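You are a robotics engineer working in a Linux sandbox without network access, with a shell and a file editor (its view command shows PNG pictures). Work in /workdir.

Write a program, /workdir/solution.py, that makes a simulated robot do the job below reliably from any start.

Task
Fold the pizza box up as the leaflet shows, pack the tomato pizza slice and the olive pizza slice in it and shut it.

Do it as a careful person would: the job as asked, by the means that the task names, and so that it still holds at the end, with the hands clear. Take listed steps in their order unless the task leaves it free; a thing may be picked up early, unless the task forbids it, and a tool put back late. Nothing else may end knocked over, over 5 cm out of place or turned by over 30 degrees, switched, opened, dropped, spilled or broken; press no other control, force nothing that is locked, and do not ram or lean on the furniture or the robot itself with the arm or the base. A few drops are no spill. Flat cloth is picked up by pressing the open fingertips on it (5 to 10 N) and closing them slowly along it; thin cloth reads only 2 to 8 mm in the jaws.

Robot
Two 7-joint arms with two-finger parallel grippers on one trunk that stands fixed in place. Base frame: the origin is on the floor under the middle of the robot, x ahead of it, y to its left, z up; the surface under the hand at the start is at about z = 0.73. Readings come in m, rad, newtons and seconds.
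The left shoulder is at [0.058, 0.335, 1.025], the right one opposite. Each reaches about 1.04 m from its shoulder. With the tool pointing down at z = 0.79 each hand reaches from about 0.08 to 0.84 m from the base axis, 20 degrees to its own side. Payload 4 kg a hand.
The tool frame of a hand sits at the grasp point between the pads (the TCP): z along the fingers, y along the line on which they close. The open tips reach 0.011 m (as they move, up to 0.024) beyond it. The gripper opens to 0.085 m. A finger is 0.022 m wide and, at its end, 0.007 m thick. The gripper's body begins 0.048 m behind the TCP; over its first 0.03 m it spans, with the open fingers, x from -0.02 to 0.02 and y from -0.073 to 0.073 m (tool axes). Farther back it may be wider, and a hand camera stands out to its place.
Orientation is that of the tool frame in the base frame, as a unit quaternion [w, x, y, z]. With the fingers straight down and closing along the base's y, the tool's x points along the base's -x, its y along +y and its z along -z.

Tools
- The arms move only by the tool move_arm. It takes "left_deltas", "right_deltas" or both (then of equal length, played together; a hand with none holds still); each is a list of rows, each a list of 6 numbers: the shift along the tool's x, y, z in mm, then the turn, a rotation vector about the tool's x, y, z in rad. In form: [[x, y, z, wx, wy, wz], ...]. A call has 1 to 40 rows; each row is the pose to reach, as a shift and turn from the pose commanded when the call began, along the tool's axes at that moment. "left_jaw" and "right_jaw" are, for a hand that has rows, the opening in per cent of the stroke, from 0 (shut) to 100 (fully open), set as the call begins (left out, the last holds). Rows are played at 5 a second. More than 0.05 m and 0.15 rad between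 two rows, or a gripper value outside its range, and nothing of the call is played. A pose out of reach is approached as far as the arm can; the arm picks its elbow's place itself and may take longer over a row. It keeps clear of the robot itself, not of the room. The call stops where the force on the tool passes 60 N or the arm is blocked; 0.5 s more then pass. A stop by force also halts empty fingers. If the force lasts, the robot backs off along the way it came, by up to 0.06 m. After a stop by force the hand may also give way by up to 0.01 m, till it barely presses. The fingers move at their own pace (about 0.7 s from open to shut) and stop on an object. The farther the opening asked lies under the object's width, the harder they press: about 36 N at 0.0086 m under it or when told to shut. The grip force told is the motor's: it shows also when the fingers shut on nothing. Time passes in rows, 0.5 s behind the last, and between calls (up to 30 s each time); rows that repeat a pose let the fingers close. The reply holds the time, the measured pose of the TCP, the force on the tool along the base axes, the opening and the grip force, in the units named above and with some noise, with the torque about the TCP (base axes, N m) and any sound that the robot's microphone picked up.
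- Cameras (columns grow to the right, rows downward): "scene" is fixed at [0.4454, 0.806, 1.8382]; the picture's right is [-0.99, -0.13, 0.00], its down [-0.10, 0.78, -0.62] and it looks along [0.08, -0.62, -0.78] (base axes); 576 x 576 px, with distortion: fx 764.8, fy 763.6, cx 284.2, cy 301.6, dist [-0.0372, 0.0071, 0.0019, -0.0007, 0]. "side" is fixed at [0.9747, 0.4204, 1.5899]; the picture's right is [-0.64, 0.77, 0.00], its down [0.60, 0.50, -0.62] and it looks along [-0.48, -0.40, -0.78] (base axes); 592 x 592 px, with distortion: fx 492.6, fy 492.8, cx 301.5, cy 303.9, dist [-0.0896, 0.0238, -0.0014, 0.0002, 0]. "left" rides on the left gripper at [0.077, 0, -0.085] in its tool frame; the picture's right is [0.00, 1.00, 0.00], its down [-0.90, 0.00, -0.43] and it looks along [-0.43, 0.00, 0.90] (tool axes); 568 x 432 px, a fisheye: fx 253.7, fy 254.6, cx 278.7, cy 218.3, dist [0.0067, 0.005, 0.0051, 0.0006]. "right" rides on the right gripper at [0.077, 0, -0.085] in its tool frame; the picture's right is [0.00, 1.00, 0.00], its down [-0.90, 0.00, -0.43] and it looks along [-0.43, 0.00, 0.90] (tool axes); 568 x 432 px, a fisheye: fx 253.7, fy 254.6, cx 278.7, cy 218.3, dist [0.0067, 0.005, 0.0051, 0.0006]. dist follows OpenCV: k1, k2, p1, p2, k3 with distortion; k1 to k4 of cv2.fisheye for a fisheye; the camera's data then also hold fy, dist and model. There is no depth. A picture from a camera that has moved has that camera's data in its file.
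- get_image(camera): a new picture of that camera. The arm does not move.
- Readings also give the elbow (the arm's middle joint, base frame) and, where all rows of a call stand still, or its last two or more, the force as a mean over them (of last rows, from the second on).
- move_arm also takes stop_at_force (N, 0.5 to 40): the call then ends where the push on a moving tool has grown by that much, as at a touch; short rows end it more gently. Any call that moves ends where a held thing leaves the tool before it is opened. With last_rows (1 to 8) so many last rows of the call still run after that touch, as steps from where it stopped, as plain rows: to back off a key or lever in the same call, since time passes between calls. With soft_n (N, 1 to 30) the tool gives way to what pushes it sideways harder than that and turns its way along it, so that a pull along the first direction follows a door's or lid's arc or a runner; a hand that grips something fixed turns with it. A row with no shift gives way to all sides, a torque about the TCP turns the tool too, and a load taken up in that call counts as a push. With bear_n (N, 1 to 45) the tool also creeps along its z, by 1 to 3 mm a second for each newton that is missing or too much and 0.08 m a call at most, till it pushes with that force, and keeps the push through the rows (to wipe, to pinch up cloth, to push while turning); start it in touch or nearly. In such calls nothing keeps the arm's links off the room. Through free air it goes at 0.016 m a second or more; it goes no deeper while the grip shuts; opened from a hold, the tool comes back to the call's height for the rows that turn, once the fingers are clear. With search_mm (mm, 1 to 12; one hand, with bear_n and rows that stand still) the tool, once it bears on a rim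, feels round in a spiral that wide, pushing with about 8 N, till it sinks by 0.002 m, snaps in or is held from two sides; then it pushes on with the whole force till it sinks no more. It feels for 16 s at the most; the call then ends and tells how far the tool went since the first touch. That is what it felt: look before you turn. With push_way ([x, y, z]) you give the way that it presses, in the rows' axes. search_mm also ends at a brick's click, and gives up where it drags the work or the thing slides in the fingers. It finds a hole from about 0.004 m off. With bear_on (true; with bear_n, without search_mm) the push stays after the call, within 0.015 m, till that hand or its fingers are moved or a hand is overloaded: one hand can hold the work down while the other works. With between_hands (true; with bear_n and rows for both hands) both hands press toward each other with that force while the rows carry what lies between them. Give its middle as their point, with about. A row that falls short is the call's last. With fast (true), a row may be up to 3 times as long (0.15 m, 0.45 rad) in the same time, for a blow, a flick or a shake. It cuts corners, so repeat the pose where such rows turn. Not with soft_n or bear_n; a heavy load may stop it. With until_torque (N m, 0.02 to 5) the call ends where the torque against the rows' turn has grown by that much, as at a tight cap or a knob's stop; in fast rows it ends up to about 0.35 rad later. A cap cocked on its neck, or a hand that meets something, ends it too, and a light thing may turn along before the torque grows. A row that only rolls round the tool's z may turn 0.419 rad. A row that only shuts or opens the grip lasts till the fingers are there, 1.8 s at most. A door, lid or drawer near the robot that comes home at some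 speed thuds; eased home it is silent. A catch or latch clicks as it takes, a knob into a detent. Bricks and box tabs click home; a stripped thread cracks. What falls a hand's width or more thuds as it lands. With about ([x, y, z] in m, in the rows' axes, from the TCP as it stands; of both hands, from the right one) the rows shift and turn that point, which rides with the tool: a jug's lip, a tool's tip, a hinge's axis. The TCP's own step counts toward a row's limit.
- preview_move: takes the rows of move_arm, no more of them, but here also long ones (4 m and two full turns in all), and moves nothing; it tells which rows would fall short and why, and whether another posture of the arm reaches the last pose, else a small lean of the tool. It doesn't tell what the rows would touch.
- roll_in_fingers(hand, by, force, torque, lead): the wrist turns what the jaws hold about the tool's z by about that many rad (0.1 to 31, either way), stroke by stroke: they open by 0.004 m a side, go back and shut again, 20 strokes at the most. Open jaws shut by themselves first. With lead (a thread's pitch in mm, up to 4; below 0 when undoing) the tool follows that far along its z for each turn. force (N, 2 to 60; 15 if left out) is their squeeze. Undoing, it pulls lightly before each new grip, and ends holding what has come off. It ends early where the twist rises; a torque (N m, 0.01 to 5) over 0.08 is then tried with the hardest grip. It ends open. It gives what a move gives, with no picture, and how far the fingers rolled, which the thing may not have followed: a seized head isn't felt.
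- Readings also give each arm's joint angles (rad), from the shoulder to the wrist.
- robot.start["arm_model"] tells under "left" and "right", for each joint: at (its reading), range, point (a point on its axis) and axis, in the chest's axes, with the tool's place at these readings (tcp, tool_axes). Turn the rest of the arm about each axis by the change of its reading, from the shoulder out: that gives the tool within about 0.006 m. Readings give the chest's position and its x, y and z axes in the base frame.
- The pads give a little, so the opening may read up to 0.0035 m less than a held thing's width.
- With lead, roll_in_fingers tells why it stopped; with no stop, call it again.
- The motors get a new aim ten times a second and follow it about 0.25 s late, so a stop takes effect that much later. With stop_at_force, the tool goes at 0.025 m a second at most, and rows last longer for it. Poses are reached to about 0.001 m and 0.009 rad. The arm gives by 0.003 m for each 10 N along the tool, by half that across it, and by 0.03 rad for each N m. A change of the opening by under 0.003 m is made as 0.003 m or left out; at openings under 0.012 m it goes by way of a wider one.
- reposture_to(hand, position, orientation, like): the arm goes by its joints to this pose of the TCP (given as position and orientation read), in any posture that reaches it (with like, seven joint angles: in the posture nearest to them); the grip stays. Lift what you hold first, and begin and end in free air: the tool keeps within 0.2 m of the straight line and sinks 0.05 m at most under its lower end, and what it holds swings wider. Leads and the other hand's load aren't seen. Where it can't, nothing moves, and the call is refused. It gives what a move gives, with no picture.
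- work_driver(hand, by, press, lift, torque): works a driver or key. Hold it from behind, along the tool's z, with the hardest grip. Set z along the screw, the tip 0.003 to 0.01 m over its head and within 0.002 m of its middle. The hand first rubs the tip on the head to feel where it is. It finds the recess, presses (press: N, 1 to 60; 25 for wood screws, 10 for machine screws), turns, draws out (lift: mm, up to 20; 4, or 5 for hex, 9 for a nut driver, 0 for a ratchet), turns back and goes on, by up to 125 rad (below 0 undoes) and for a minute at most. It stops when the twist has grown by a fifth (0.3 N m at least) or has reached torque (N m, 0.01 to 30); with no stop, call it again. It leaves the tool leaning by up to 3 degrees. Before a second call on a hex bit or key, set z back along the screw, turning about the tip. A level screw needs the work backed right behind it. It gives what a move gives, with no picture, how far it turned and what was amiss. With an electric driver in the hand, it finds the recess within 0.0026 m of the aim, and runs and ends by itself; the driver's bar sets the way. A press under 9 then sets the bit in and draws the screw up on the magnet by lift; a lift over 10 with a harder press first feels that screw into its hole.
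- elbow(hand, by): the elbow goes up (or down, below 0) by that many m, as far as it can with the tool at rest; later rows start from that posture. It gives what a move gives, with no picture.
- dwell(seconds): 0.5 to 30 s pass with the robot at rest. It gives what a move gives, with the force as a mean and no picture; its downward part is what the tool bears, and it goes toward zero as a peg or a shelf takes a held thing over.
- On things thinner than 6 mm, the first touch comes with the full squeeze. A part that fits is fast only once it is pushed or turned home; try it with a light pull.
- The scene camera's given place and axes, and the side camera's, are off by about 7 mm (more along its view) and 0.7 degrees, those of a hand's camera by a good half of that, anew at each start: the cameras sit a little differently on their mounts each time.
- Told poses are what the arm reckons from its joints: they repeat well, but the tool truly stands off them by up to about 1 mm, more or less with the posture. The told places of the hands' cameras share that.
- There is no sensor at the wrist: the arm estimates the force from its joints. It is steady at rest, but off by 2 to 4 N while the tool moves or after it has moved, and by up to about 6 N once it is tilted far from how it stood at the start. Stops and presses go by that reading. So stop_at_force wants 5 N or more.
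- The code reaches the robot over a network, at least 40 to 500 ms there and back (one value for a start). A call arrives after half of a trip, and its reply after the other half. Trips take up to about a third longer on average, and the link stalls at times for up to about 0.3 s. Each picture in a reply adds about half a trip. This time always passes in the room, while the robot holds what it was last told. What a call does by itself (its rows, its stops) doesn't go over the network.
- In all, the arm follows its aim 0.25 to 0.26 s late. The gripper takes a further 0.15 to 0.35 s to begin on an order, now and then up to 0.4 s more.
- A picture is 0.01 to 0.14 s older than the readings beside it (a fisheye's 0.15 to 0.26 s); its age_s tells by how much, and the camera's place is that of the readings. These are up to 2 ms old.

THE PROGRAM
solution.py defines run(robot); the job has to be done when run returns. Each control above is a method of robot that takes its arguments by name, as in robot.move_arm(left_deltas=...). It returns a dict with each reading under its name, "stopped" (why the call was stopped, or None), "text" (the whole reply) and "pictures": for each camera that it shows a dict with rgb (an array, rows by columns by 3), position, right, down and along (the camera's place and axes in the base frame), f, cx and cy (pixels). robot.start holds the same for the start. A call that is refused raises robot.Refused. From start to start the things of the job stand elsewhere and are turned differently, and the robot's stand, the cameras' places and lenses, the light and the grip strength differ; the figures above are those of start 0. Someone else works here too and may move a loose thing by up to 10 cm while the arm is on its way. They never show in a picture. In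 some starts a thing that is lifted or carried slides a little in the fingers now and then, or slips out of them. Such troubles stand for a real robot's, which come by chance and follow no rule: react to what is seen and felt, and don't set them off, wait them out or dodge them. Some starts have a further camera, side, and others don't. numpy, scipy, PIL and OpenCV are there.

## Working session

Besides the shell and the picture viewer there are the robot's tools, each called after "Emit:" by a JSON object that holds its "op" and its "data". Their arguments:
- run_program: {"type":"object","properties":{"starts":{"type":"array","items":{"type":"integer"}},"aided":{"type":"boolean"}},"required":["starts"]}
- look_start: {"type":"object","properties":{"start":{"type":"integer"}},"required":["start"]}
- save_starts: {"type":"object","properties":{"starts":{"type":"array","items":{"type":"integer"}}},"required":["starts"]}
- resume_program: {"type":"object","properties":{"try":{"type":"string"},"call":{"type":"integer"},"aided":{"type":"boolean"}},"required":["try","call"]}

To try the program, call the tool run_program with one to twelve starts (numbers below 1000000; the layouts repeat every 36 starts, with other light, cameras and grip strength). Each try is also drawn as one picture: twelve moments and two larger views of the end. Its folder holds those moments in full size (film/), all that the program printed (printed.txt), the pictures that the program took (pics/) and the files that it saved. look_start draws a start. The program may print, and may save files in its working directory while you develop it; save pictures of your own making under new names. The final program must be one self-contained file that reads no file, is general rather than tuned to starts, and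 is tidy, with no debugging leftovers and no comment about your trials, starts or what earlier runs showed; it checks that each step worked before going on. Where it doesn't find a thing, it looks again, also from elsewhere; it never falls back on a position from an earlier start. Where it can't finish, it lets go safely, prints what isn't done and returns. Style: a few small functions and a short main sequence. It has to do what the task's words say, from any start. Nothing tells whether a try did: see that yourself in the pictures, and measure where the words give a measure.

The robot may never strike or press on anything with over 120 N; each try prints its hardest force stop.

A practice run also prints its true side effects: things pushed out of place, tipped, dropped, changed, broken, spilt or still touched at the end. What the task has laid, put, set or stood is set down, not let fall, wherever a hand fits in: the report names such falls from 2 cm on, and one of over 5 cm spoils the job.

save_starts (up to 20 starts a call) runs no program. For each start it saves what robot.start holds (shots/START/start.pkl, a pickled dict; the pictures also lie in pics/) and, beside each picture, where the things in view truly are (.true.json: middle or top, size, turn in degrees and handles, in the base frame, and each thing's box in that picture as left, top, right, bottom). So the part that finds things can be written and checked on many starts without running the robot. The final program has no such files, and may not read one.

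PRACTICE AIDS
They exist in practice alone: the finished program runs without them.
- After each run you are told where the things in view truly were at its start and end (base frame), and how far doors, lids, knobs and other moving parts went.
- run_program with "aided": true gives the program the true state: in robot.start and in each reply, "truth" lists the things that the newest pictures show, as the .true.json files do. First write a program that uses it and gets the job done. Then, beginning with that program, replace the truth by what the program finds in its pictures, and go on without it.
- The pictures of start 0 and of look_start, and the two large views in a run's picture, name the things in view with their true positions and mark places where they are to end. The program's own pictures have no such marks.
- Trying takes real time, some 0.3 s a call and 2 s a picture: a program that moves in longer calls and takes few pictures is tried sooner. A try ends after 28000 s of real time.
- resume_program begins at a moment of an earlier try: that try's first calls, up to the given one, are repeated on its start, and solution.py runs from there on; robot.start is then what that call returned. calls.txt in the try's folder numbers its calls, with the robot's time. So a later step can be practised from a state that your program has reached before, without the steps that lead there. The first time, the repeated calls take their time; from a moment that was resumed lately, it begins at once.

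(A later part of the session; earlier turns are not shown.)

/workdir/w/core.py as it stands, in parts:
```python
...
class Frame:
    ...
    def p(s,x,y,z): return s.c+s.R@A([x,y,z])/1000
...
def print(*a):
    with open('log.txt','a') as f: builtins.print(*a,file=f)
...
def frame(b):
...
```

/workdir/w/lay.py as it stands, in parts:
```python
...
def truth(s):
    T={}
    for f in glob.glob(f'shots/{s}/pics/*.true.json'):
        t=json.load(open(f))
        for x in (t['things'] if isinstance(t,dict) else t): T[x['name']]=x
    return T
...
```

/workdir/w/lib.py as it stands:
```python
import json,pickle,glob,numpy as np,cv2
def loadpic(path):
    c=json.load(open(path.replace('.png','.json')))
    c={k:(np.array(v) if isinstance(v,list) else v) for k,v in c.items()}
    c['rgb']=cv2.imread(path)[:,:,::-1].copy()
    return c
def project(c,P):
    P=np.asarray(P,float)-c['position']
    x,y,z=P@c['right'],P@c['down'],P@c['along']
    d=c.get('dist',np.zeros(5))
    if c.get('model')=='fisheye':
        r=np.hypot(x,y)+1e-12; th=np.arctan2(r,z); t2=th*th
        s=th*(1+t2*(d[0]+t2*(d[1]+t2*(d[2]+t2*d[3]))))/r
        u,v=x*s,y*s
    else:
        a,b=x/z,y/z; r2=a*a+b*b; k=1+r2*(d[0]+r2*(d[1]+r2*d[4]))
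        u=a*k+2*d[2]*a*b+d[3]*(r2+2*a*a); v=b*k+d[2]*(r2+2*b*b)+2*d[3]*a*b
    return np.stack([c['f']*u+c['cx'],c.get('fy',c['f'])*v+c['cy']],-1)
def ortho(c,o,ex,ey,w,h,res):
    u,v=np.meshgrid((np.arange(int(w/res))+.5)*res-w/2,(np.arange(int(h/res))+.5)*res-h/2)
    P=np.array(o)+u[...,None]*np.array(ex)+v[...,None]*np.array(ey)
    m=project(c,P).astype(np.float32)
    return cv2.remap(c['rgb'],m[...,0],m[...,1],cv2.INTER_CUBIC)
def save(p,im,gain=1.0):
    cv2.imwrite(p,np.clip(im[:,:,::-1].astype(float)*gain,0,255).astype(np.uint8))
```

```bash
mkdir -p /workdir/p; cd /workdir; cat > p/a_geo.py <<'E'
"""Fold a pizza box, pack two slices in it and shut it.

Lengths are in mm, angles in degrees, poses are 4 x 4 matrices. The box frame has its origin on
the table under the middle of the base, Y toward the lid and Z up. The box is folded with its
lid to the robot's right, so that X points at the robot.
"""
from collections import namedtuple
from functools import partial

import cv2
import numpy as np
from scipy.optimize import least_squares
from scipy.spatial.transform import Rotation

TABLE = 730.0
HANDS = ("left", "right")
X, Y, Z = np.eye(3)


class Trouble(Exception):
    """A step cannot go on as planned."""


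# ---------------------------------------------------------------- geometry

def sin(degrees):
    return np.sin(np.radians(degrees))


def cos(degrees):
    return np.cos(np.radians(degrees))


def wrap(degrees, lowest=-180, period=360):
    return (degrees - lowest) % period + lowest


def shift(offset):
    pose = np.eye(4)
    pose[:3, 3] = offset
    return pose


def turn(degrees):
    """The pose turned by a rotation vector."""
    pose = np.eye(4)
    pose[:3, :3] = cv2.Rodrigues(np.radians(degrees, dtype=float))[0]
    return pose


def turn_of(pose):
    return np.degrees(Rotation.from_matrix(pose[:3, :3]).as_rotvec())


def apply(pose, points):
    return np.asarray(points) @ pose[:3, :3].T + pose[:3, 3]


def on_table(x, y, yaw):
    return shift((x, y, TABLE)) @ turn(yaw * Z)


def finger(tip, camera=180, lean=0, gap=0):
    """The tool's pose with its finger ends at `tip`, its camera toward the azimuth `camera`,
    the hand leaning toward +Y by `lean` and the jaws open by `gap`."""
    overhang = np.sqrt(57.15 ** 2 - (gap / 2 - 5.4) ** 2) - 32.4
    return shift(tip) @ turn(-lean * X) @ turn(camera * Z) @ turn(180 * X) @ shift(-overhang * Z)


# ---------------------------------------------------------------- the blank

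Panel = namedtuple("Panel", "parent hinge outward outline")
BACK_HINGE, WALL, LID = 94.7, 52.0, 181.5


def strip(parent, y0, half0, y1, half1):
    """A panel that lies across the blank's middle line, hinged at y0."""
    outline = [(-half0, y0), (half0, y0), (half1, y1), (-half1, y1)]
    return Panel(parent, y0 * Y, np.sign(y1 - y0) * Y, np.array(outline, float))


def blank():
    panels = {"base": strip(None, -94.6, 91, BACK_HINGE, 91),
              "front wall": strip("base", -94.6, 90, -146.8, 90),
              "wall top": strip("front wall", -146.8, 89, -151.4, 89),
              "inner wall": strip("wall top", -151.4, 88, -202.5, 85),
              "back wall": strip("base", BACK_HINGE, 90, BACK_HINGE + WALL, 90),
              "lid": strip("back wall", BACK_HINGE + WALL, 87.3, 328.2, 87.3),
              "flap": strip("lid", 328.2, 82, 372, 71)}
    side = np.array([(91, -92.2), (143, -92.2), (143, 92.2), (91, 92.2)])
    ear = np.array([(92, 92.2), (142.5, 92.2), (142.5, 129), (132, 149), (92, 149)])
    wing = np.array([(87.3, 151), (103, 157), (117, 168), (127, 185), (131, 201), (131, 306), (87.3, 325)])
    for name, s in (("near", 1), ("far", -1)):
        panels[f"{name} side"] = Panel("base", 91 * s * X, s * X, side * (s, 1))
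        panels[f"{name} wing"] = Panel("lid", 87.3 * s * X, s * X, wing * (s, 1))
        for end, t in (("back", 1), ("front", -1)):
            panels[f"{name} {end} ear"] = Panel(f"{name} side", 92.2 * t * Y, t * Y, ear * (s, t))
    return panels


PANELS = blank()


def folded(frame, angles):
    """The corners of every panel in the base frame, with the hinges at these angles."""
    poses, corners = {None: frame @ shift(0.75 * Z)}, []
    for name, panel in PANELS.items():
        poses[name] = poses[panel.parent]
        if angles.get(name):
            fold = turn(angles[name] * np.cross(panel.outward, Z))
            poses[name] = poses[name] @ shift(panel.hinge) @ fold @ shift(-panel.hinge)
        corners.append(panel.outline @ poses[name][:3, :2].T + poses[name][:3, 3])
    return corners


E
cat > p/b_vis.py <<'E'
# ---------------------------------------------------------------- seeing

CARD_TINT = 0.42  # by how much log(red / blue) of the card lies above that of the table


def table_tint(picture):
    """The tint that is frequent in the picture together with the tint of card."""
    rgb = cv2.GaussianBlur(picture["rgb"].astype(np.float32), (0, 0), 1.5)
    rgb = rgb[rgb.min(2) > 30]
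    counts, bins = np.histogram(np.log(rgb[:, 0] / rgb[:, 2]), np.arange(-0.3, 1.3, 0.02))
    counts, apart = np.convolve(counts, [1, 2, 3, 2, 1], "same"), round(CARD_TINT / 0.02)
    return bins[np.argmax(counts[:-apart] * counts[apart:].astype(float))] + 0.01


class View:
    """A picture of a hand's camera. `tint` is 0 on the table and 1 on card."""

    def __init__(self, hand, picture, mount, white):
        self.hand, self.picture = hand, picture
        self.told = shift(1000 * np.array(picture["position"]))
        self.told[:3, :3] = Rotation.from_matrix(
            np.column_stack([picture[axis] for axis in ("right", "down", "along")])).as_matrix()
        self.camera = self.mounted(mount)
        self.rgb = cv2.GaussianBlur(picture["rgb"].astype(np.float32), (0, 0), 0.7) + 1
        down, across = np.indices(self.rgb.shape[:2])
        down, across = (down - picture["cy"]) / picture["f"], abs(across - picture["cx"]) / picture["f"]
        self.rgb[(down > 0.27) | (down > 0.07) & (across < 0.16)] = np.nan
        self.tint = (np.log(self.rgb[..., 0] / self.rgb[..., 2]) - white) / CARD_TINT
        self.tint[~(self.rgb.max(2) > 32) | (self.tint > 1.6)] = np.nan

    def mounted(self, mount):
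        return self.told @ shift(mount[:3]) @ turn(mount[3:])

    def sample(self, image, xy, z=TABLE):
        """The image's values at a two-dimensional array of places on a level plane."""
        rays = apply(np.linalg.inv(self.camera), np.dstack([xy, np.full(xy.shape[:2], z)]))
        radius = np.hypot(rays[..., 0], rays[..., 1]) + 1e-9
        angle = np.arctan2(radius, rays[..., 2])
        scale = angle * np.polyval([*self.picture["dist"][::-1], 1], angle ** 2) / radius
        u = self.picture["f"] * scale * rays[..., 0] + self.picture["cx"]
        v = self.picture["fy"] * scale * rays[..., 1] + self.picture["cy"]
        u[angle > 1.15] = -9
        return cv2.remap(image, np.float32(u), np.float32(v), cv2.INTER_LINEAR, borderValue=[np.nan] * 4)

    def evidence(self, xy):
        """+1 where card is seen, -1 where the table is, 0 where neither."""
        return np.nan_to_num(np.clip(4 * self.sample(self.tint, xy) - 2, -1, 1))


def cast(camera, points):
    """Where the rays from a camera through these points meet the table."""
    eye = camera[:3, 3]
    return eye[:2] + (points[:, :2] - eye[:2]) * (eye[2] - TABLE) / np.maximum(eye[2] - points[:, 2:], 10)


def grid(middle, half, step):
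    """Places in a square; the rows run along y."""
    offsets = np.arange(-half, half + step / 2, step)
    return np.dstack(np.meshgrid(middle[0] + offsets, middle[1] + offsets))


def paint(polygons, places):
    """1 at the places of a grid that these polygons cover."""
    mask, step = np.zeros(places.shape[:2], np.float32), places[0, 1, 0] - places[0, 0, 0]
    for polygon in polygons:
        cv2.fillConvexPoly(mask, np.int32((polygon - places[0, 0]) / step * 16), 1, shift=4)
    return mask


def silhouette(view, place, angles):
    return [cast(view.camera, corners) for corners in folded(on_table(*place), angles)]


def best_match(evidence, places, templates):
    """The score and the (x, y, yaw) at which one of the templates, given by yaw, fits best."""
    best = (-np.inf, None)
    for yaw, template in templates:
        scores = cv2.filter2D(evidence, -1, template, borderType=cv2.BORDER_CONSTANT)
        index = np.unravel_index(scores.argmax(), scores.shape)
        if scores[index] > best[0]:
            best = (scores[index], np.array([*places[index], yaw]))
    return best


def search_box(views, place, angles, yaws):
    """The box's rough place, from where its silhouette covers the most card and the least table."""
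    places = grid(place[:2], 600, 5)
    evidence = np.float32(sum(view.evidence(places) for view in views))

    def template(yaw):
        mask = sum(paint(silhouette(view, (*place[:2], yaw), angles), grid(place[:2], 400, 5)) for view in views)
        return 1.5 * mask - 0.5 * cv2.dilate(mask, np.ones((7, 7)))
    return best_match(evidence, places, ((yaw, template(yaw)) for yaw in yaws))[1]


def search_angle(views, place, angles, name, candidates):
    """The angle of one hinge that explains the views best; the first candidate wins a tie."""
    places = grid(apply(on_table(*place), 85 * Y), 400, 2.5)
    evidence = [view.evidence(places) for view in views]
    scores = np.array([sum((paint(silhouette(view, place, {**angles, name: angle}), places) * seen).sum()
                           for view, seen in zip(views, evidence)) for angle in candidates])
    return candidates[np.argmax(scores > scores.max() - 15)]


def rim():
    """Points along the edges of all panels: each lies a share of the way between two corners."""
    rows, first = [], 0
    for panel in PANELS.values():
        for i, corner in enumerate(panel.outline):
            j = (i + 1) % len(panel.outline)
            count = int(np.linalg.norm(panel.outline[j] - corner) / 7)
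            rows += [(first + i, first + j, (k + 1) / (count + 1)) for k in range(count)]
        first += len(panel.outline)
    start, end, share = np.array(rows).T
    return start.astype(int), end.astype(int), share[:, None]


def rim_points(corners, which=slice(None), table=rim()):
    start, end, share = (column[which] for column in table)
    corners = np.vstack(corners)
    along = corners[end] - corners[start]
    return corners[start] + share * along, along


def find_edges(view, place, angles, reach):
    """Where the card's edge is seen within `reach` of the silhouette.

    Returns the indices of the rim points, their outward normals and the edge in the camera's frame."""
    corners = folded(on_table(*place), angles)
    points, along = rim_points(corners)
    flat = cast(view.camera, points)
    normal = (cast(view.camera, points + along / 100) - flat)[:, ::-1] * (1, -1)
    normal /= np.linalg.norm(normal, axis=1, keepdims=True) + 1e-9
    places = grid(np.mean(flat, axis=0), 500, 2)
    mask = paint(silhouette(view, place, angles), places)

    def covered(distance):
        cells = np.rint((flat + distance * normal - places[0, 0]) / 2).astype(int).clip(0, len(mask) - 1)
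        return mask[cells[:, 1], cells[:, 0]] > 0
    normal[covered(5)] *= -1
    which = np.flatnonzero(covered(-5) & ~covered(5) & ~covered(9))
    offsets = np.arange(-reach - 4, reach + 4.1, 0.5)
    profile = view.sample(view.tint, flat[which, None] + offsets[:, None] * normal[which, None])
    means = np.lib.stride_tricks.sliding_window_view(profile, 8, axis=1).mean(2)
    drop = np.nan_to_num(means[:, :-9] - means[:, 9:])
    weight = np.clip(drop - 0.8 * drop.max(1, keepdims=True), 0, None) + 1e-9
    offset = weight @ offsets[8:-8] / weight.sum(1)
    good = (drop.max(1) > 0.4) & (abs(offset) < reach - 1)
    edge = np.c_[flat[which] + offset[:, None] * normal[which], np.full(len(which), TABLE)]
    return which[good], normal[which[good]], apply(np.linalg.inv(view.camera), edge[good])


def fit_box(views, place, angles, mounts=None):
    """Fit the box's place and bent hinges, and the cameras' `mounts` if given, to the card's edges.

    Returns the place, the angles, the mounts and how many points of the rim agree with the fit."""
    names = [name for name in angles if angles[name]]
    first = np.r_[place, 0, [angles[name] for name in names], [0.0] * (12 if mounts else 0)]
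    leeway = np.r_[99, 99, 99, 1, [10] * len(names), [4, 4, 6, 0.5, 0.5, 0.5] * (2 if mounts else 0)]

    def unpack(values):
        return values[:3], {**angles, **dict(zip(names, values[4:]))}, \
            mounts and dict(zip(HANDS, values[-12:].reshape(2, 6)))

    def misses(values, edges):
        place, angles, mounts = unpack(values)
        corners, rows = folded(on_table(*place), angles), []
        for view, (which, normal, edge) in zip(views, edges):
            camera = view.mounted(mounts[view.hand]) if mounts else view.camera
            gap = cast(camera, apply(camera, edge)) - cast(camera, rim_points(corners, which)[0])
            rows.append((gap * normal).sum(1) - values[3])
        return np.concatenate([(values - first) / leeway, *rows])

    values = first
    for reach in (16, 10, 5):
        edges = [find_edges(view, *unpack(values)[:2], reach) for view in views]
        values = least_squares(misses, values, args=(edges,), loss="cauchy", f_scale=reach / 5,
                               x_scale=np.minimum(leeway, 4), max_nfev=12).x
        for view in views if mounts else ():
            view.camera = view.mounted(unpack(values)[2][view.hand])
    return *unpack(values), abs(misses(values, edges)[len(first):])


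E
cat > w/tv.py <<'E'
import sys,time; sys.path.insert(0,'w')
from lay import truth,loadpic,glob
exec(open('p/a_geo.py').read()); exec(open('p/b_vis.py').read())
np.set_printoptions(precision=2,suppress=True,linewidth=200)
def draw(views,place,angles,path='w/a.png',half=340,step=1.0):
    out=[]
    for v in views:
        pl=grid(apply(on_table(*place),85*Y),half,step); im=np.nan_to_num(v.sample(v.rgb,pl)); im=np.ascontiguousarray(np.clip(im*220/np.percentile(im,97),0,255).astype(np.uint8)[:,:,::-1])
        for poly in silhouette(v,place,angles): cv2.polylines(im,[np.int32((poly-pl[0,0])/step*16)],True,(0,0,255),1,cv2.LINE_AA,4)
        w,n,e=find_edges(v,place,angles,5)
        for q in apply(v.camera,e): cv2.circle(im,tuple(np.int32((q[:2]-pl[0,0])/step)),1,(255,0,0),-1)
        out.append(im[::-1][:,int(half*0.3/step):-int(half*0.3/step)])
    if path: cv2.imwrite(path,np.hstack(out))
    return np.hstack(out)
if __name__=='__main__':
  for s in (46,55,63,68,125):
    fs=sorted(f for f in glob.glob(f'runs/041_start{s}/pics/*.png') if '000_' not in f); t0=time.time()
    pics=[(f.split('_')[-1][:-4],loadpic(f)) for f in fs]
    wh=[table_tint(p) for h,p in pics]
    views=[View(h,p,np.zeros(6),w) for (h,p),w in zip(pics,wh)]
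    place=search_box(views[:2],np.array([450,-150,0]),{},range(0,360,4)); t1=time.time()
    b=truth(s%36)['pizza box']; tr=np.array([b['centre'][0]*1000,b['centre'][1]*1000,b['yaw']%360])
    p2,_,m,res=fit_box(views,place,{},True)
    print(s,np.round(wh,2),place-tr,p2-tr,m['left'],m['right'],len(res),np.median(res).round(2),(res<1.5).mean().round(2),'%.1f %.1f'%(t1-t0,time.time()-t1))
    for v in views: r=fit_box([v],p2+[4,-3,1],{}); print('     ',r[0]-tr,len(r[3]),np.median(r[3]).round(2))
    if s==55: draw(views,p2,{})
E
python3 w/tv.py
```

```text
46 [0.11 0.09 0.11 0.09] [-5.  2. -1.] [-0.97 -0.35 -0.19] [ 1.92 -0.96 -3.76 -0.88  0.14  0.27] [ 0.27 -3.27  9.86 -0.13  0.13  0.19] 529 0.51 0.9 0.7 0.6
      [-0.85 -0.08 -0.25] 118 0.49
      [-0.95 -0.27 -0.21] 191 0.44
      [-0.98 -0.24 -0.12] 100 0.44
      [-0.87 -0.48 -0.12] 120 0.52
55 [0.17 0.11 0.17 0.11] [ 3.  0. -1.] [ 1.31 -0.7  -0.13] [ 4.92  7.74  1.94  0.69 -0.37 -0.28] [-0.88 -5.13 -0.85 -0.82 -0.01  0.21] 717 0.69 0.84 1.1 0.9
      [ 2.24  3.27 -0.18] 164 0.68
      [ 1.25 -1.17 -0.16] 205 0.71
      [ 1.45  0.05 -0.09] 172 0.54
      [ 1.24 -1.08 -0.07] 183 0.64
63 [0.09 0.13 0.09 0.13] [2. 5. 1.] [-1.   -1.57 -0.62] [ 0.59  1.45 -9.18  0.29  0.1  -0.01] [ 0.76 -1.22 -3.48 -0.08 -0.5   0.32] 642 0.55 0.83 1.5 0.7
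      [-1.33 -1.16 -0.65] 136 0.54
      [-0.88 -1.75 -0.55] 175 0.67
      [-1.23 -1.18 -0.58] 149 0.57
      [-0.89 -1.79 -0.64] 181 0.58
68 [0.13 0.15 0.13 0.17] [ 1. -6. -1.] [-0.56 -0.57  0.22] [-1.63  1.91  7.84 -0.19  0.07  0.13] [-1.6  -4.82 -1.78 -0.28  0.39  0.64] 730 0.7 0.86 0.7 0.5
      [-0.68 -0.36  0.24] 165 0.63
      [-0.48 -0.7   0.16] 198 0.67
      [-0.65 -0.41  0.13] 175 0.81
      [-0.49 -0.7   0.23] 194 0.78
125 [0.11 0.21 0.11 0.21] [ 3. -2.  1.] [-0.77  0.6   0.03] [ 5.63  0.9  -7.16  0.13 -0.45  0.04] [ 4.59  1.36 -4.22  0.51 -0.21 -0.3 ] 504 0.55 0.87 1.2 0.3
      [-0.8   0.66 -0.01] 119 0.47
      [-0.66  0.69 -0.01] 118 0.6
      [-0.66  0.48  0.08] 134 0.53
      [-0.8   0.61  0.05] 133 0.55
```

View /workdir/w/a.png

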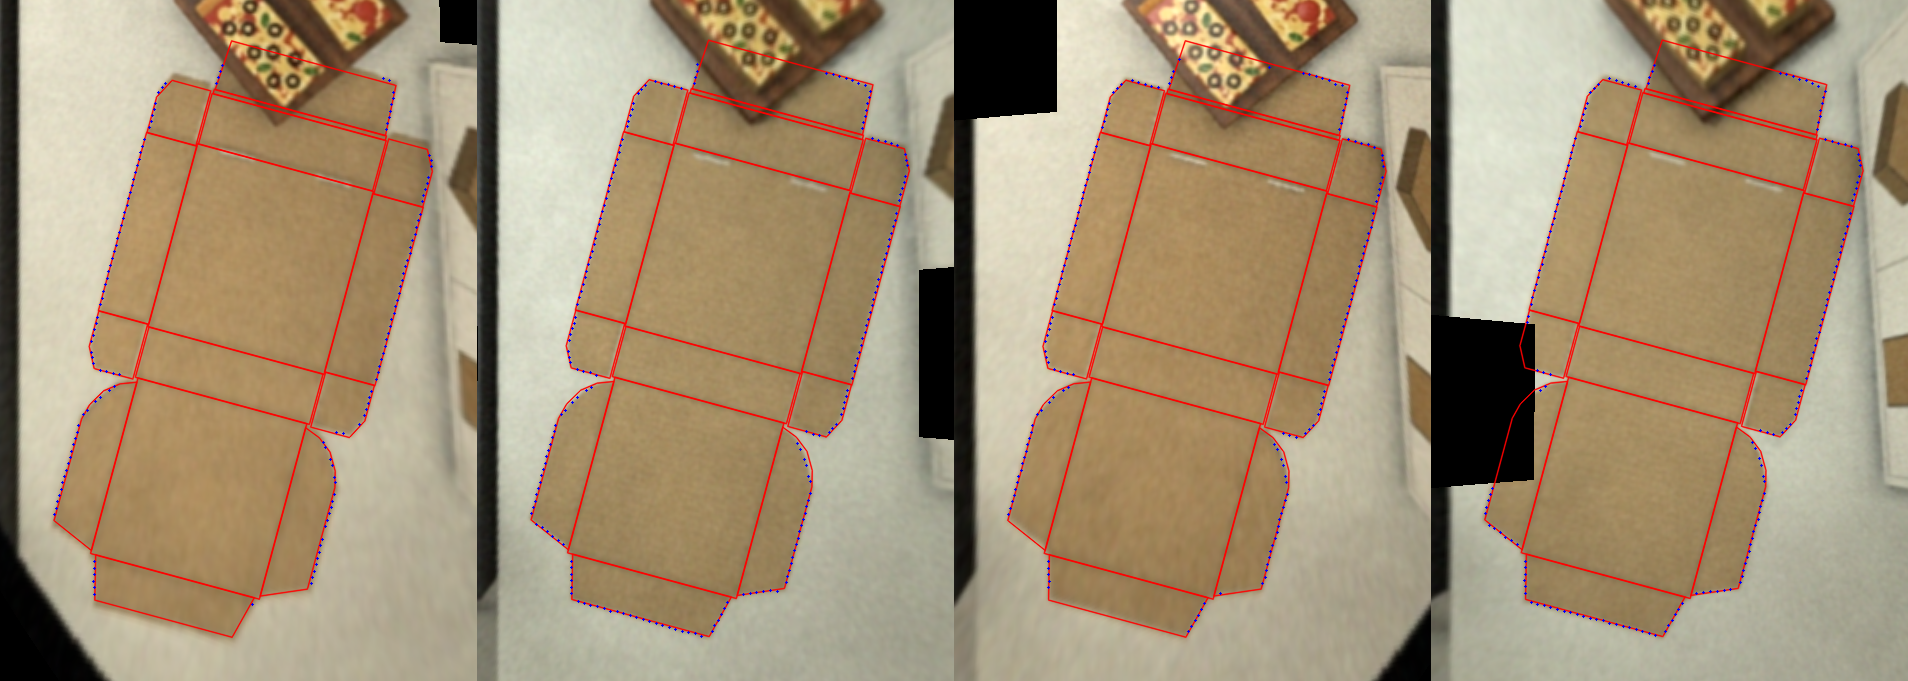

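```bash
cd /workdir; sed -i 's/for reach in (16, 10, 5):/for reach in (24, 16, 10, 6):/; s/max_nfev=12/max_nfev=20/' p/b_vis.py; cat > w/tv2.py <<'E'
exec(open('w/tv.py').read().split("if __name__")[0])
st,en,sh=rim(); acc={}
flat=np.vstack([p.outline for p in PANELS.values()]); nm=[n for n,p in PANELS.items() for _ in p.outline]
for s in (46,55,63,68,125):
    fs=sorted(f for f in glob.glob(f'runs/041_start{s}/pics/*.png') if '000_' not in f); t0=time.time()
    pics=[(f.split('_')[-1][:-4],loadpic(f)) for f in fs]
    views=[View(h,p,np.zeros(6),table_tint(p)) for (h,p) in pics]
    place=search_box(views[:2],np.array([450,-150,0]),{},range(0,360,4))
    b=truth(s%36)['pizza box']; tr=np.array([b['centre'][0]*1000,b['centre'][1]*1000,b['yaw']%360])
    p2,_,m,res=fit_box(views,place,{},True)
    print(s,p2-tr,m['left'],m['right'],len(res),np.median(res).round(2),(res<1.5).mean().round(2),[round(p['age_s'],2) for h,p in pics])
    for v in views:
        r=fit_box([v],p2+[4,-3,1],{}); print('     ',r[0]-p2,len(r[3]),np.median(r[3]).round(2))
        w,n,e=find_edges(v,p2,{},6); g=((apply(v.camera,e)[:,:2]-cast(v.camera,rim_points(folded(on_table(*p2),{}),w)[0]))*n).sum(1)
        for i,x in zip(w,g): acc.setdefault((st[i],en[i]),[]).append((sh[i,0],x))
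for (a,b),v in sorted(acc.items()):
    v=np.array(v)
    if len(v)>10: print(nm[a],flat[a],flat[b],len(v),'%.1f %.1f'%(np.median(v[v[:,0]<=0.5,1]),np.median(v[v[:,0]>=0.5,1])))
E
python3 w/tv2.py 2>/dev/null
```

```text
46 [-0.95 -0.32 -0.18] [ 1.95 -0.85 -3.64 -0.86  0.13  0.25] [ 0.23 -3.31  9.92 -0.13  0.14  0.19] 529 0.52 0.9 [0.19, 0.23, 0.21, 0.2]
      [ 0.11  0.32 -0.05] 118 0.49
      [ 0.02  0.05 -0.03] 191 0.44
      [0.01 0.15 0.07] 100 0.46
      [ 0.05 -0.12  0.05] 120 0.53
55 [ 1.33 -0.54 -0.14] [ 2.64  4.77  0.84  0.35 -0.28 -0.23] [-0.8  -5.16 -1.21 -0.84 -0.02  0.22] 726 0.76 0.83 [0.24, 0.23, 0.23, 0.23]
      [ 0.53  2.39 -0.01] 163 0.75
      [-0.05 -0.58 -0.03] 205 0.73
      [0.31 1.4  0.05] 172 0.64
      [-0.1  -0.5   0.05] 184 0.67
63 [-0.98 -1.58 -0.59] [ 0.53  1.46 -9.31  0.28  0.11 -0.01] [ 0.71 -1.16 -3.48 -0.07 -0.5   0.33] 642 0.58 0.83 [0.21, 0.18, 0.21, 0.18]
      [-0.3   0.41 -0.05] 135 0.54
      [ 0.14 -0.22  0.08] 175 0.72
      [-0.23  0.38  0.03] 149 0.58
      [ 0.11 -0.25 -0.02] 180 0.64
68 [-0.56 -0.53  0.21] [-1.52  1.79  7.79 -0.2   0.06  0.11] [-1.41 -4.71 -1.8  -0.27  0.37  0.66] 728 0.73 0.87 [0.19, 0.19, 0.16, 0.21]
      [-0.14  0.24  0.02] 163 0.69
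      [ 0.1  -0.15 -0.04] 198 0.68
      [-0.07  0.18 -0.06] 175 0.8
      [ 0.07 -0.14  0.01] 193 0.81
125 [-0.87  0.48  0.02] [ 4.85  0.35 -6.73  0.08 -0.38  0.1 ] [ 4.45  1.23 -3.99  0.51 -0.2  -0.28] 508 0.58 0.86 [0.23, 0.2, 0.24, 0.21]
      [-0.14  0.26 -0.05] 120 0.46
      [ 0.15  0.07 -0.04] 118 0.62
      [ 0.05 -0.    0.04] 134 0.58
      [ 0.03 -0.1   0.03] 133 0.56
inner wall [  88.  -151.4] [  85.  -202.5] 92 0.1 0.2
inner wall [  85.  -202.5] [ -85.  -202.5] 297 -1.1 -1.0
inner wall [ -85.  -202.5] [ -88.  -151.4] 99 -0.2 -0.2
flap [ 82.  328.2] [ 71. 372.] 92 -0.1 -0.4
flap [ 71. 372.] [-71. 372.] 151 -0.2 -0.5
flap [-71. 372.] [-82.  328.2] 70 -0.1 0.0
near side [143.  -92.2] [143.   92.2] 422 -0.9 -1.1
near wing [103. 157.] [117. 168.] 39 -1.4 -2.6
near wing [117. 168.] [127. 185.] 36 -3.7 -3.3
near wing [127. 185.] [131. 201.] 35 -2.3 -1.2
near wing [131. 201.] [131. 306.] 256 -0.0 -0.0
near wing [131. 306.] [ 87.3 325. ] 64 -0.8 -1.6
near back ear [142.5  92.2] [142.5 129. ] 77 -2.0 -2.0
near back ear [142.5 129. ] [132. 149.] 40 -1.5 -1.6
near back ear [132. 149.] [ 92. 149.] 59 -0.9 -0.8
near front ear [142.5 -92.2] [ 142.5 -129. ] 60 -1.7 -1.7
near front ear [ 142.5 -129. ] [ 132. -149.] 34 -0.2 -0.1
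near front ear [ 132. -149.] [  92. -149.] 61 2.0 2.1
far side [-143.   -92.2] [-143.    92.2] 451 -1.0 -1.1
far wing [-103.  157.] [-117.  168.] 33 -1.6 -2.4
far wing [-117.  168.] [-127.  185.] 32 -3.2 -3.0
far wing [-127.  185.] [-131.  201.] 26 -1.8 -0.5
far wing [-131.  201.] [-131.  306.] 196 0.3 0.2
far wing [-131.  306.] [-87.3 325. ] 51 -1.1 -1.2
far back ear [-142.5   92.2] [-142.5  129. ] 79 -2.1 -1.9
far back ear [-142.5  129. ] [-132.  149.] 46 -1.8 -1.7
far back ear [-132.  149.] [-92. 149.] 52 -0.8 -1.0
far front ear [-142.5  -92.2] [-142.5 -129. ] 82 -1.7 -1.8
far front ear [-142.5 -129. ] [-132. -149.] 34 -0.2 -0.0
far front ear [-132. -149.] [ -92. -149.] 64 2.3 2.2
```

```bash
cd /workdir; python3 - <<'E'
import re
s=open('p/a_geo.py').read()
s=s.replace('-202.5, 85)','-200.5, 85)').replace('372, 71)','373.3, 71)')
s=s.replace('[(91, -92.2), (143, -92.2), (143, 92.2), (91, 92.2)]','[(91, -92.2), (142, -92.2), (142, 92.2), (91, 92.2)]')
s=s.replace('[(92, 92.2), (142.5, 92.2), (142.5, 129), (132, 149), (92, 149)]','[(92, 92.2), (140.7, 92.2), (140.7, 129), (131, 149.5), (92, 149.5)]')
s=s.replace('[(87.3, 151), (103, 157), (117, 168), (127, 185), (131, 201), (131, 306), (87.3, 325)]','[(87.3, 152), (103, 160), (115, 172), (124, 187), (131, 205), (131, 306.5), (87.3, 325)]')
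open('p/a_geo.py','w').write(s)
s=open('p/b_vis.py').read()
s=s.replace('drop = np.nan_to_num(means[:, :-9] - means[:, 9:])','inner, outer = means[:, :-9], means[:, 9:]\n    drop = np.where((inner > 0.5) & (outer < 0.5), inner - outer, 0)')
open('p/b_vis.py','w').write(s)
E
python3 w/tv2.py 2>/dev/null | cut -c1-130
```

```text
46 [-0.82  1.26 -0.25] [ 3.    1.08 -3.71 -0.61  0.02  0.16] [ 1.69 -1.94  9.47  0.01 -0.02  0.15] 527 0.27 0.98 [0.19, 0.23, 0.21
      [ 0.11 -0.22 -0.04] 116 0.22
      [-0.03  0.12  0.01] 192 0.26
      [ 0.02 -0.18  0.01] 100 0.26
      [-0.07  0.18  0.  ] 119 0.24
55 [ 1.47  0.67 -0.15] [ 1.65  3.93 -0.24  0.23 -0.25 -0.16] [-0.81 -1.04 -1.95 -0.4   0.01  0.26] 721 0.36 0.97 [0.24, 0.23, 0.23
      [ 0.19  0.79 -0.  ] 162 0.33
      [-0.04 -0.39 -0.02] 204 0.33
      [0.11 0.59 0.02] 171 0.27
      [-0.07 -0.42  0.01] 185 0.36
63 [-0.01 -2.73 -0.45] [ 0.52  2.26 -9.06  0.4   0.13 -0.04] [ 0.65 -0.91 -3.79 -0.04 -0.47  0.32] 647 0.29 0.95 [0.21, 0.18, 0.21
      [-0.09  0.11 -0.05] 138 0.27
      [ 0.07 -0.06  0.03] 175 0.38
      [-0.01  0.07  0.02] 151 0.23
      [ 0.04 -0.1  -0.01] 181 0.33
68 [-1.29  0.65  0.17] [-1.23  1.55  7.48 -0.24  0.05  0.08] [-0.71 -3.57 -2.26 -0.15  0.28  0.68] 733 0.29 0.98 [0.19, 0.19, 0.16
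      [-0.03  0.04  0.  ] 163 0.3
      [ 0.03 -0.01 -0.01] 200 0.33
      [-0.    0.01 -0.  ] 177 0.24
      [-0.   -0.02  0.01] 193 0.27
125 [-1.58  1.3   0.1 ] [ 2.23 -1.61 -5.87 -0.13 -0.12  0.25] [ 4.27 -0.19 -4.33  0.32 -0.18 -0.27] 506 0.24 0.99 [0.23, 0.2, 0.24
      [-0.11  0.18 -0.  ] 121 0.23
      [ 0.07 -0.05 -0.01] 117 0.22
      [-0.02  0.08 -0.01] 134 0.2
      [ 0.   -0.08  0.02] 133 0.3
inner wall [  88.  -151.4] [  85.  -200.5] 93 -0.2 -0.3
inner wall [  85.  -200.5] [ -85.  -200.5] 290 -0.6 -0.1
inner wall [ -85.  -200.5] [ -88.  -151.4] 101 0.0 -0.1
flap [ 82.  328.2] [ 71.  373.3] 93 0.4 -0.0
flap [ 71.  373.3] [-71.  373.3] 151 0.3 0.3
flap [-71.  373.3] [-82.  328.2] 70 0.3 0.5
near side [142.  -92.2] [142.   92.2] 421 0.0 -0.1
near wing [103. 160.] [115. 172.] 39 0.5 -0.0
near wing [115. 172.] [124. 187.] 36 -0.5 -0.5
near wing [124. 187.] [131. 205.] 35 0.2 1.0
near wing [131. 205.] [131.  306.5] 242 0.2 0.3
near wing [131.  306.5] [ 87.3 325. ] 64 0.4 -0.2
near back ear [140.7  92.2] [140.7 129. ] 77 -0.2 -0.2
near back ear [140.7 129. ] [131.  149.5] 42 0.2 0.0
near back ear [131.  149.5] [ 92.  149.5] 71 -0.0 -0.0
near front ear [140.7 -92.2] [ 140.7 -129. ] 60 -0.2 -0.2
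near front ear [ 140.7 -129. ] [ 131.  -149.5] 33 0.4 0.3
near front ear [ 131.  -149.5] [  92.  -149.5] 64 0.5 0.6
far side [-142.   -92.2] [-142.    92.2] 452 -0.1 -0.1
far wing [-103.  160.] [-115.  172.] 32 0.2 -0.1
far wing [-115.  172.] [-124.  187.] 32 -0.2 -0.3
far wing [-124.  187.] [-131.  205.] 26 0.6 1.1
far wing [-131.  205.] [-131.   306.5] 187 0.5 0.4
far wing [-131.   306.5] [-87.3 325. ] 52 0.3 0.3
far back ear [-140.7   92.2] [-140.7  129. ] 79 -0.2 -0.1
far back ear [-140.7  129. ] [-131.   149.5] 46 0.2 0.1
far back ear [-131.   149.5] [-92.  149.5] 57 0.3 0.2
far front ear [-140.7  -92.2] [-140.7 -129. ] 83 -0.1 -0.1
far front ear [-140.7 -129. ] [-131.  -149.5] 35 0.4 0.3
far front ear [-131.  -149.5] [ -92.  -149.5] 68 0.6 0.6
```

```bash
cd /workdir; cat > w/tv3.py <<'E'
exec(open('w/tv.py').read().split("if __name__")[0])
ims=[]
for s in (46,55,63,68,125):
    fs=sorted(f for f in glob.glob(f'runs/041_start{s}/pics/*.png') if '000_' not in f); t0=time.time()
    pics=[(f.split('_')[-1][:-4],loadpic(f)) for f in fs]
    views=[View(h,p,np.zeros(6),table_tint(p)) for (h,p) in pics]
    place=search_box(views[:2],np.array([450,-150,0]),{},range(0,360,4))
    p2,_,m,res=fit_box(views,place,{},True)
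    Yg,Xg=np.meshgrid(np.arange(-220,390,0.5),np.arange(-160,160,0.5))
    xy=apply(on_table(*p2),np.dstack([Xg,Yg,0*Xg]))[...,:2]
    for v in views:
        im=v.sample(v.rgb,xy,TABLE+1.5).mean(2); ims.append(im/np.nanmedian(im[200:440,300:600]))
im=np.nanmedian(ims,0); cv2.imwrite('w/a.png',np.clip(np.nan_to_num(im-0.6)*300,0,255))
from scipy.signal import find_peaks
pr=np.nanmean(im[np.r_[270:370]],0); print(Yg[0][find_peaks(-pr,prominence=0.03)[0]])
pr=np.nanmean(im[np.r_[60:120,520:580]],0); print(Yg[0][find_peaks(-pr,prominence=0.03)[0]])
pr=np.nanmean(im[:,300:600],1); print(Xg[:,0][find_peaks(-pr,prominence=0.03)[0]])
pr=np.nanmean(im[:,900:1000],1); print(Xg[:,0][find_peaks(-pr,prominence=0.03)[0]])
E
python3 w/tv3.py 2>/dev/null; python3 - <<'E'
import sys; sys.path.insert(0,'/workdir/w')
import os; os.chdir('/workdir')
from lay import *
D={}
for s in range(36):
    T=truth(s); b=T['pizza box']
    if not all('pizza box '+n in T for n in('front wall','back wall')): continue
    f,k=[np.array(T['pizza box '+n]['pivot'][:2]) for n in('front wall','back wall')]; u=(k-f)/np.linalg.norm(k-f)
    for n,t in T.items():
        if 'pivot' in t and n.split()[-1] in('wall','top','lid','flap'): D.setdefault(n,[]).append((np.array(t['pivot'][:2])-b['centre'][:2])@u*1000); D.setdefault(n+' c',[]).append((np.array(t['centre'][:2])-b['centre'][:2])@u*1000)
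for n,v in D.items(): print(n,len(v),np.mean(v).round(2))
E
```

```text
[-147.   -93.5   95.5  147.5  329.5]
[-212.  -132.   -90.5   93.5  301. ]
[-137.  -91.   91.]
[-87.  47.  87.]
pizza box back wall 33 94.69
pizza box back wall c 33 120.64
pizza box front wall 33 -94.64
pizza box front wall c 33 -120.82
pizza box lid 17 146.72
pizza box lid c 17 237.89
pizza box wall top 32 -146.74
pizza box wall top c 32 -149.08
pizza box inner wall 24 -151.33
pizza box inner wall c 24 -177.01
```

View /workdir/w/a.png

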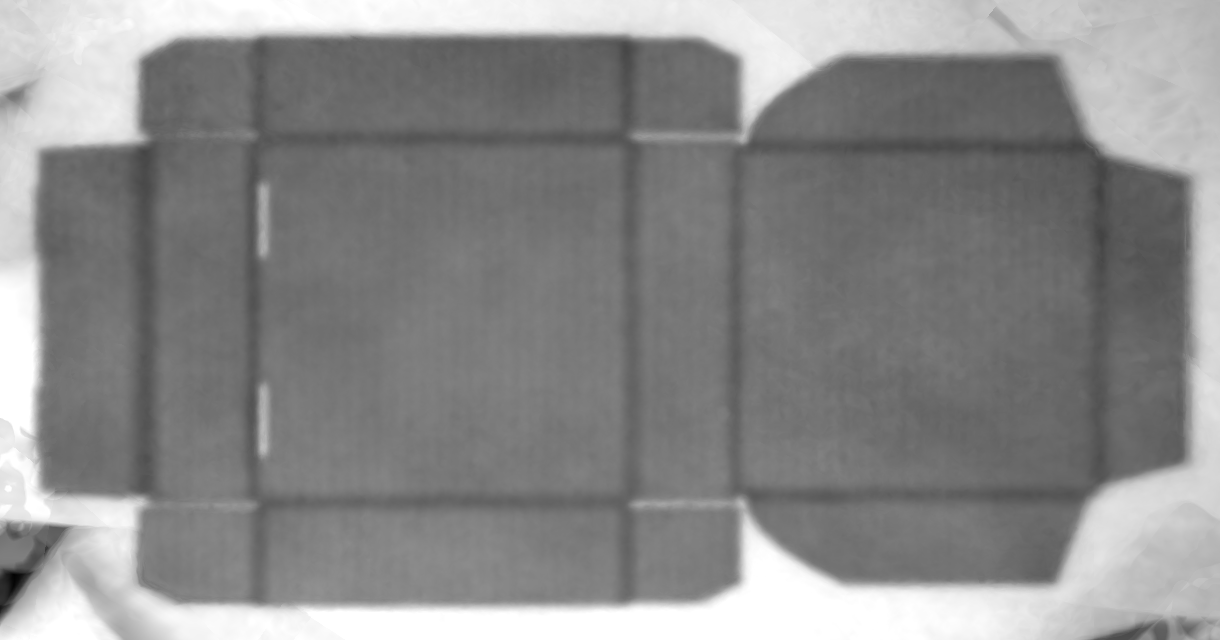

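```bash
cd /workdir; python3 - <<'E'
s=open('p/a_geo.py').read()
s=s.replace('-200.5, 85)','-201.5, 85)').replace('373.3, 71)','372.4, 71)')
s=s.replace('(131, 149.5), (92, 149.5)]','(131, 149.6), (92, 149.6)]').replace('ear * (s, t))','ear * (s, t) - (0, 1))')
s=s.replace('[(87.3, 152), (103, 160), (115, 172), (124, 187), (131, 205), (131, 306.5), (87.3, 325)]','[(87.3, 151), (103, 159), (115, 171), (124, 186), (131, 203), (131, 305.5), (87.3, 324)]')
open('p/a_geo.py','w').write(s)
E
cat > w/tv4.py <<'E'
exec(open('w/tv.py').read().split("if __name__")[0])
tiles=[];t2=[]
for s in range(36):
    T=truth(s)
    if 'serving board' not in T: continue
    p=loadpic(f'shots/{s}/pics/000_left.png'); v=View('left',p,np.zeros(6),table_tint(loadpic(f'shots/{s}/pics/000_left.png')))
    pl=grid(np.array(T['serving board']['centre'][:2])*1000,120,1); im=v.sample(v.rgb,pl,758)
    if np.isnan(im).mean()>0.2: continue
    im=np.nan_to_num(im); tiles.append(np.clip(im*220/np.percentile(im,95),0,255)[:,:,::-1])
print(len(tiles))
cv2.imwrite('w/a.png',np.vstack([np.hstack(tiles[i:i+7]) for i in range(0,len(tiles)//7*7,7)]))
E
python3 w/tv4.py; ls runs/036_start4/pics runs/040_start4/pics runs/029_start4/pics | grep -v json | grep -v "scene\|side"
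```

```text
27
runs/029_start4/pics:

runs/036_start4/pics:
311_left.png

runs/040_start4/pics:[ WARN:0@4.208] global loadsave.cpp:1063 imwrite_ Unsupported depth image for selected encoder is fallbacked to CV_8U.
```

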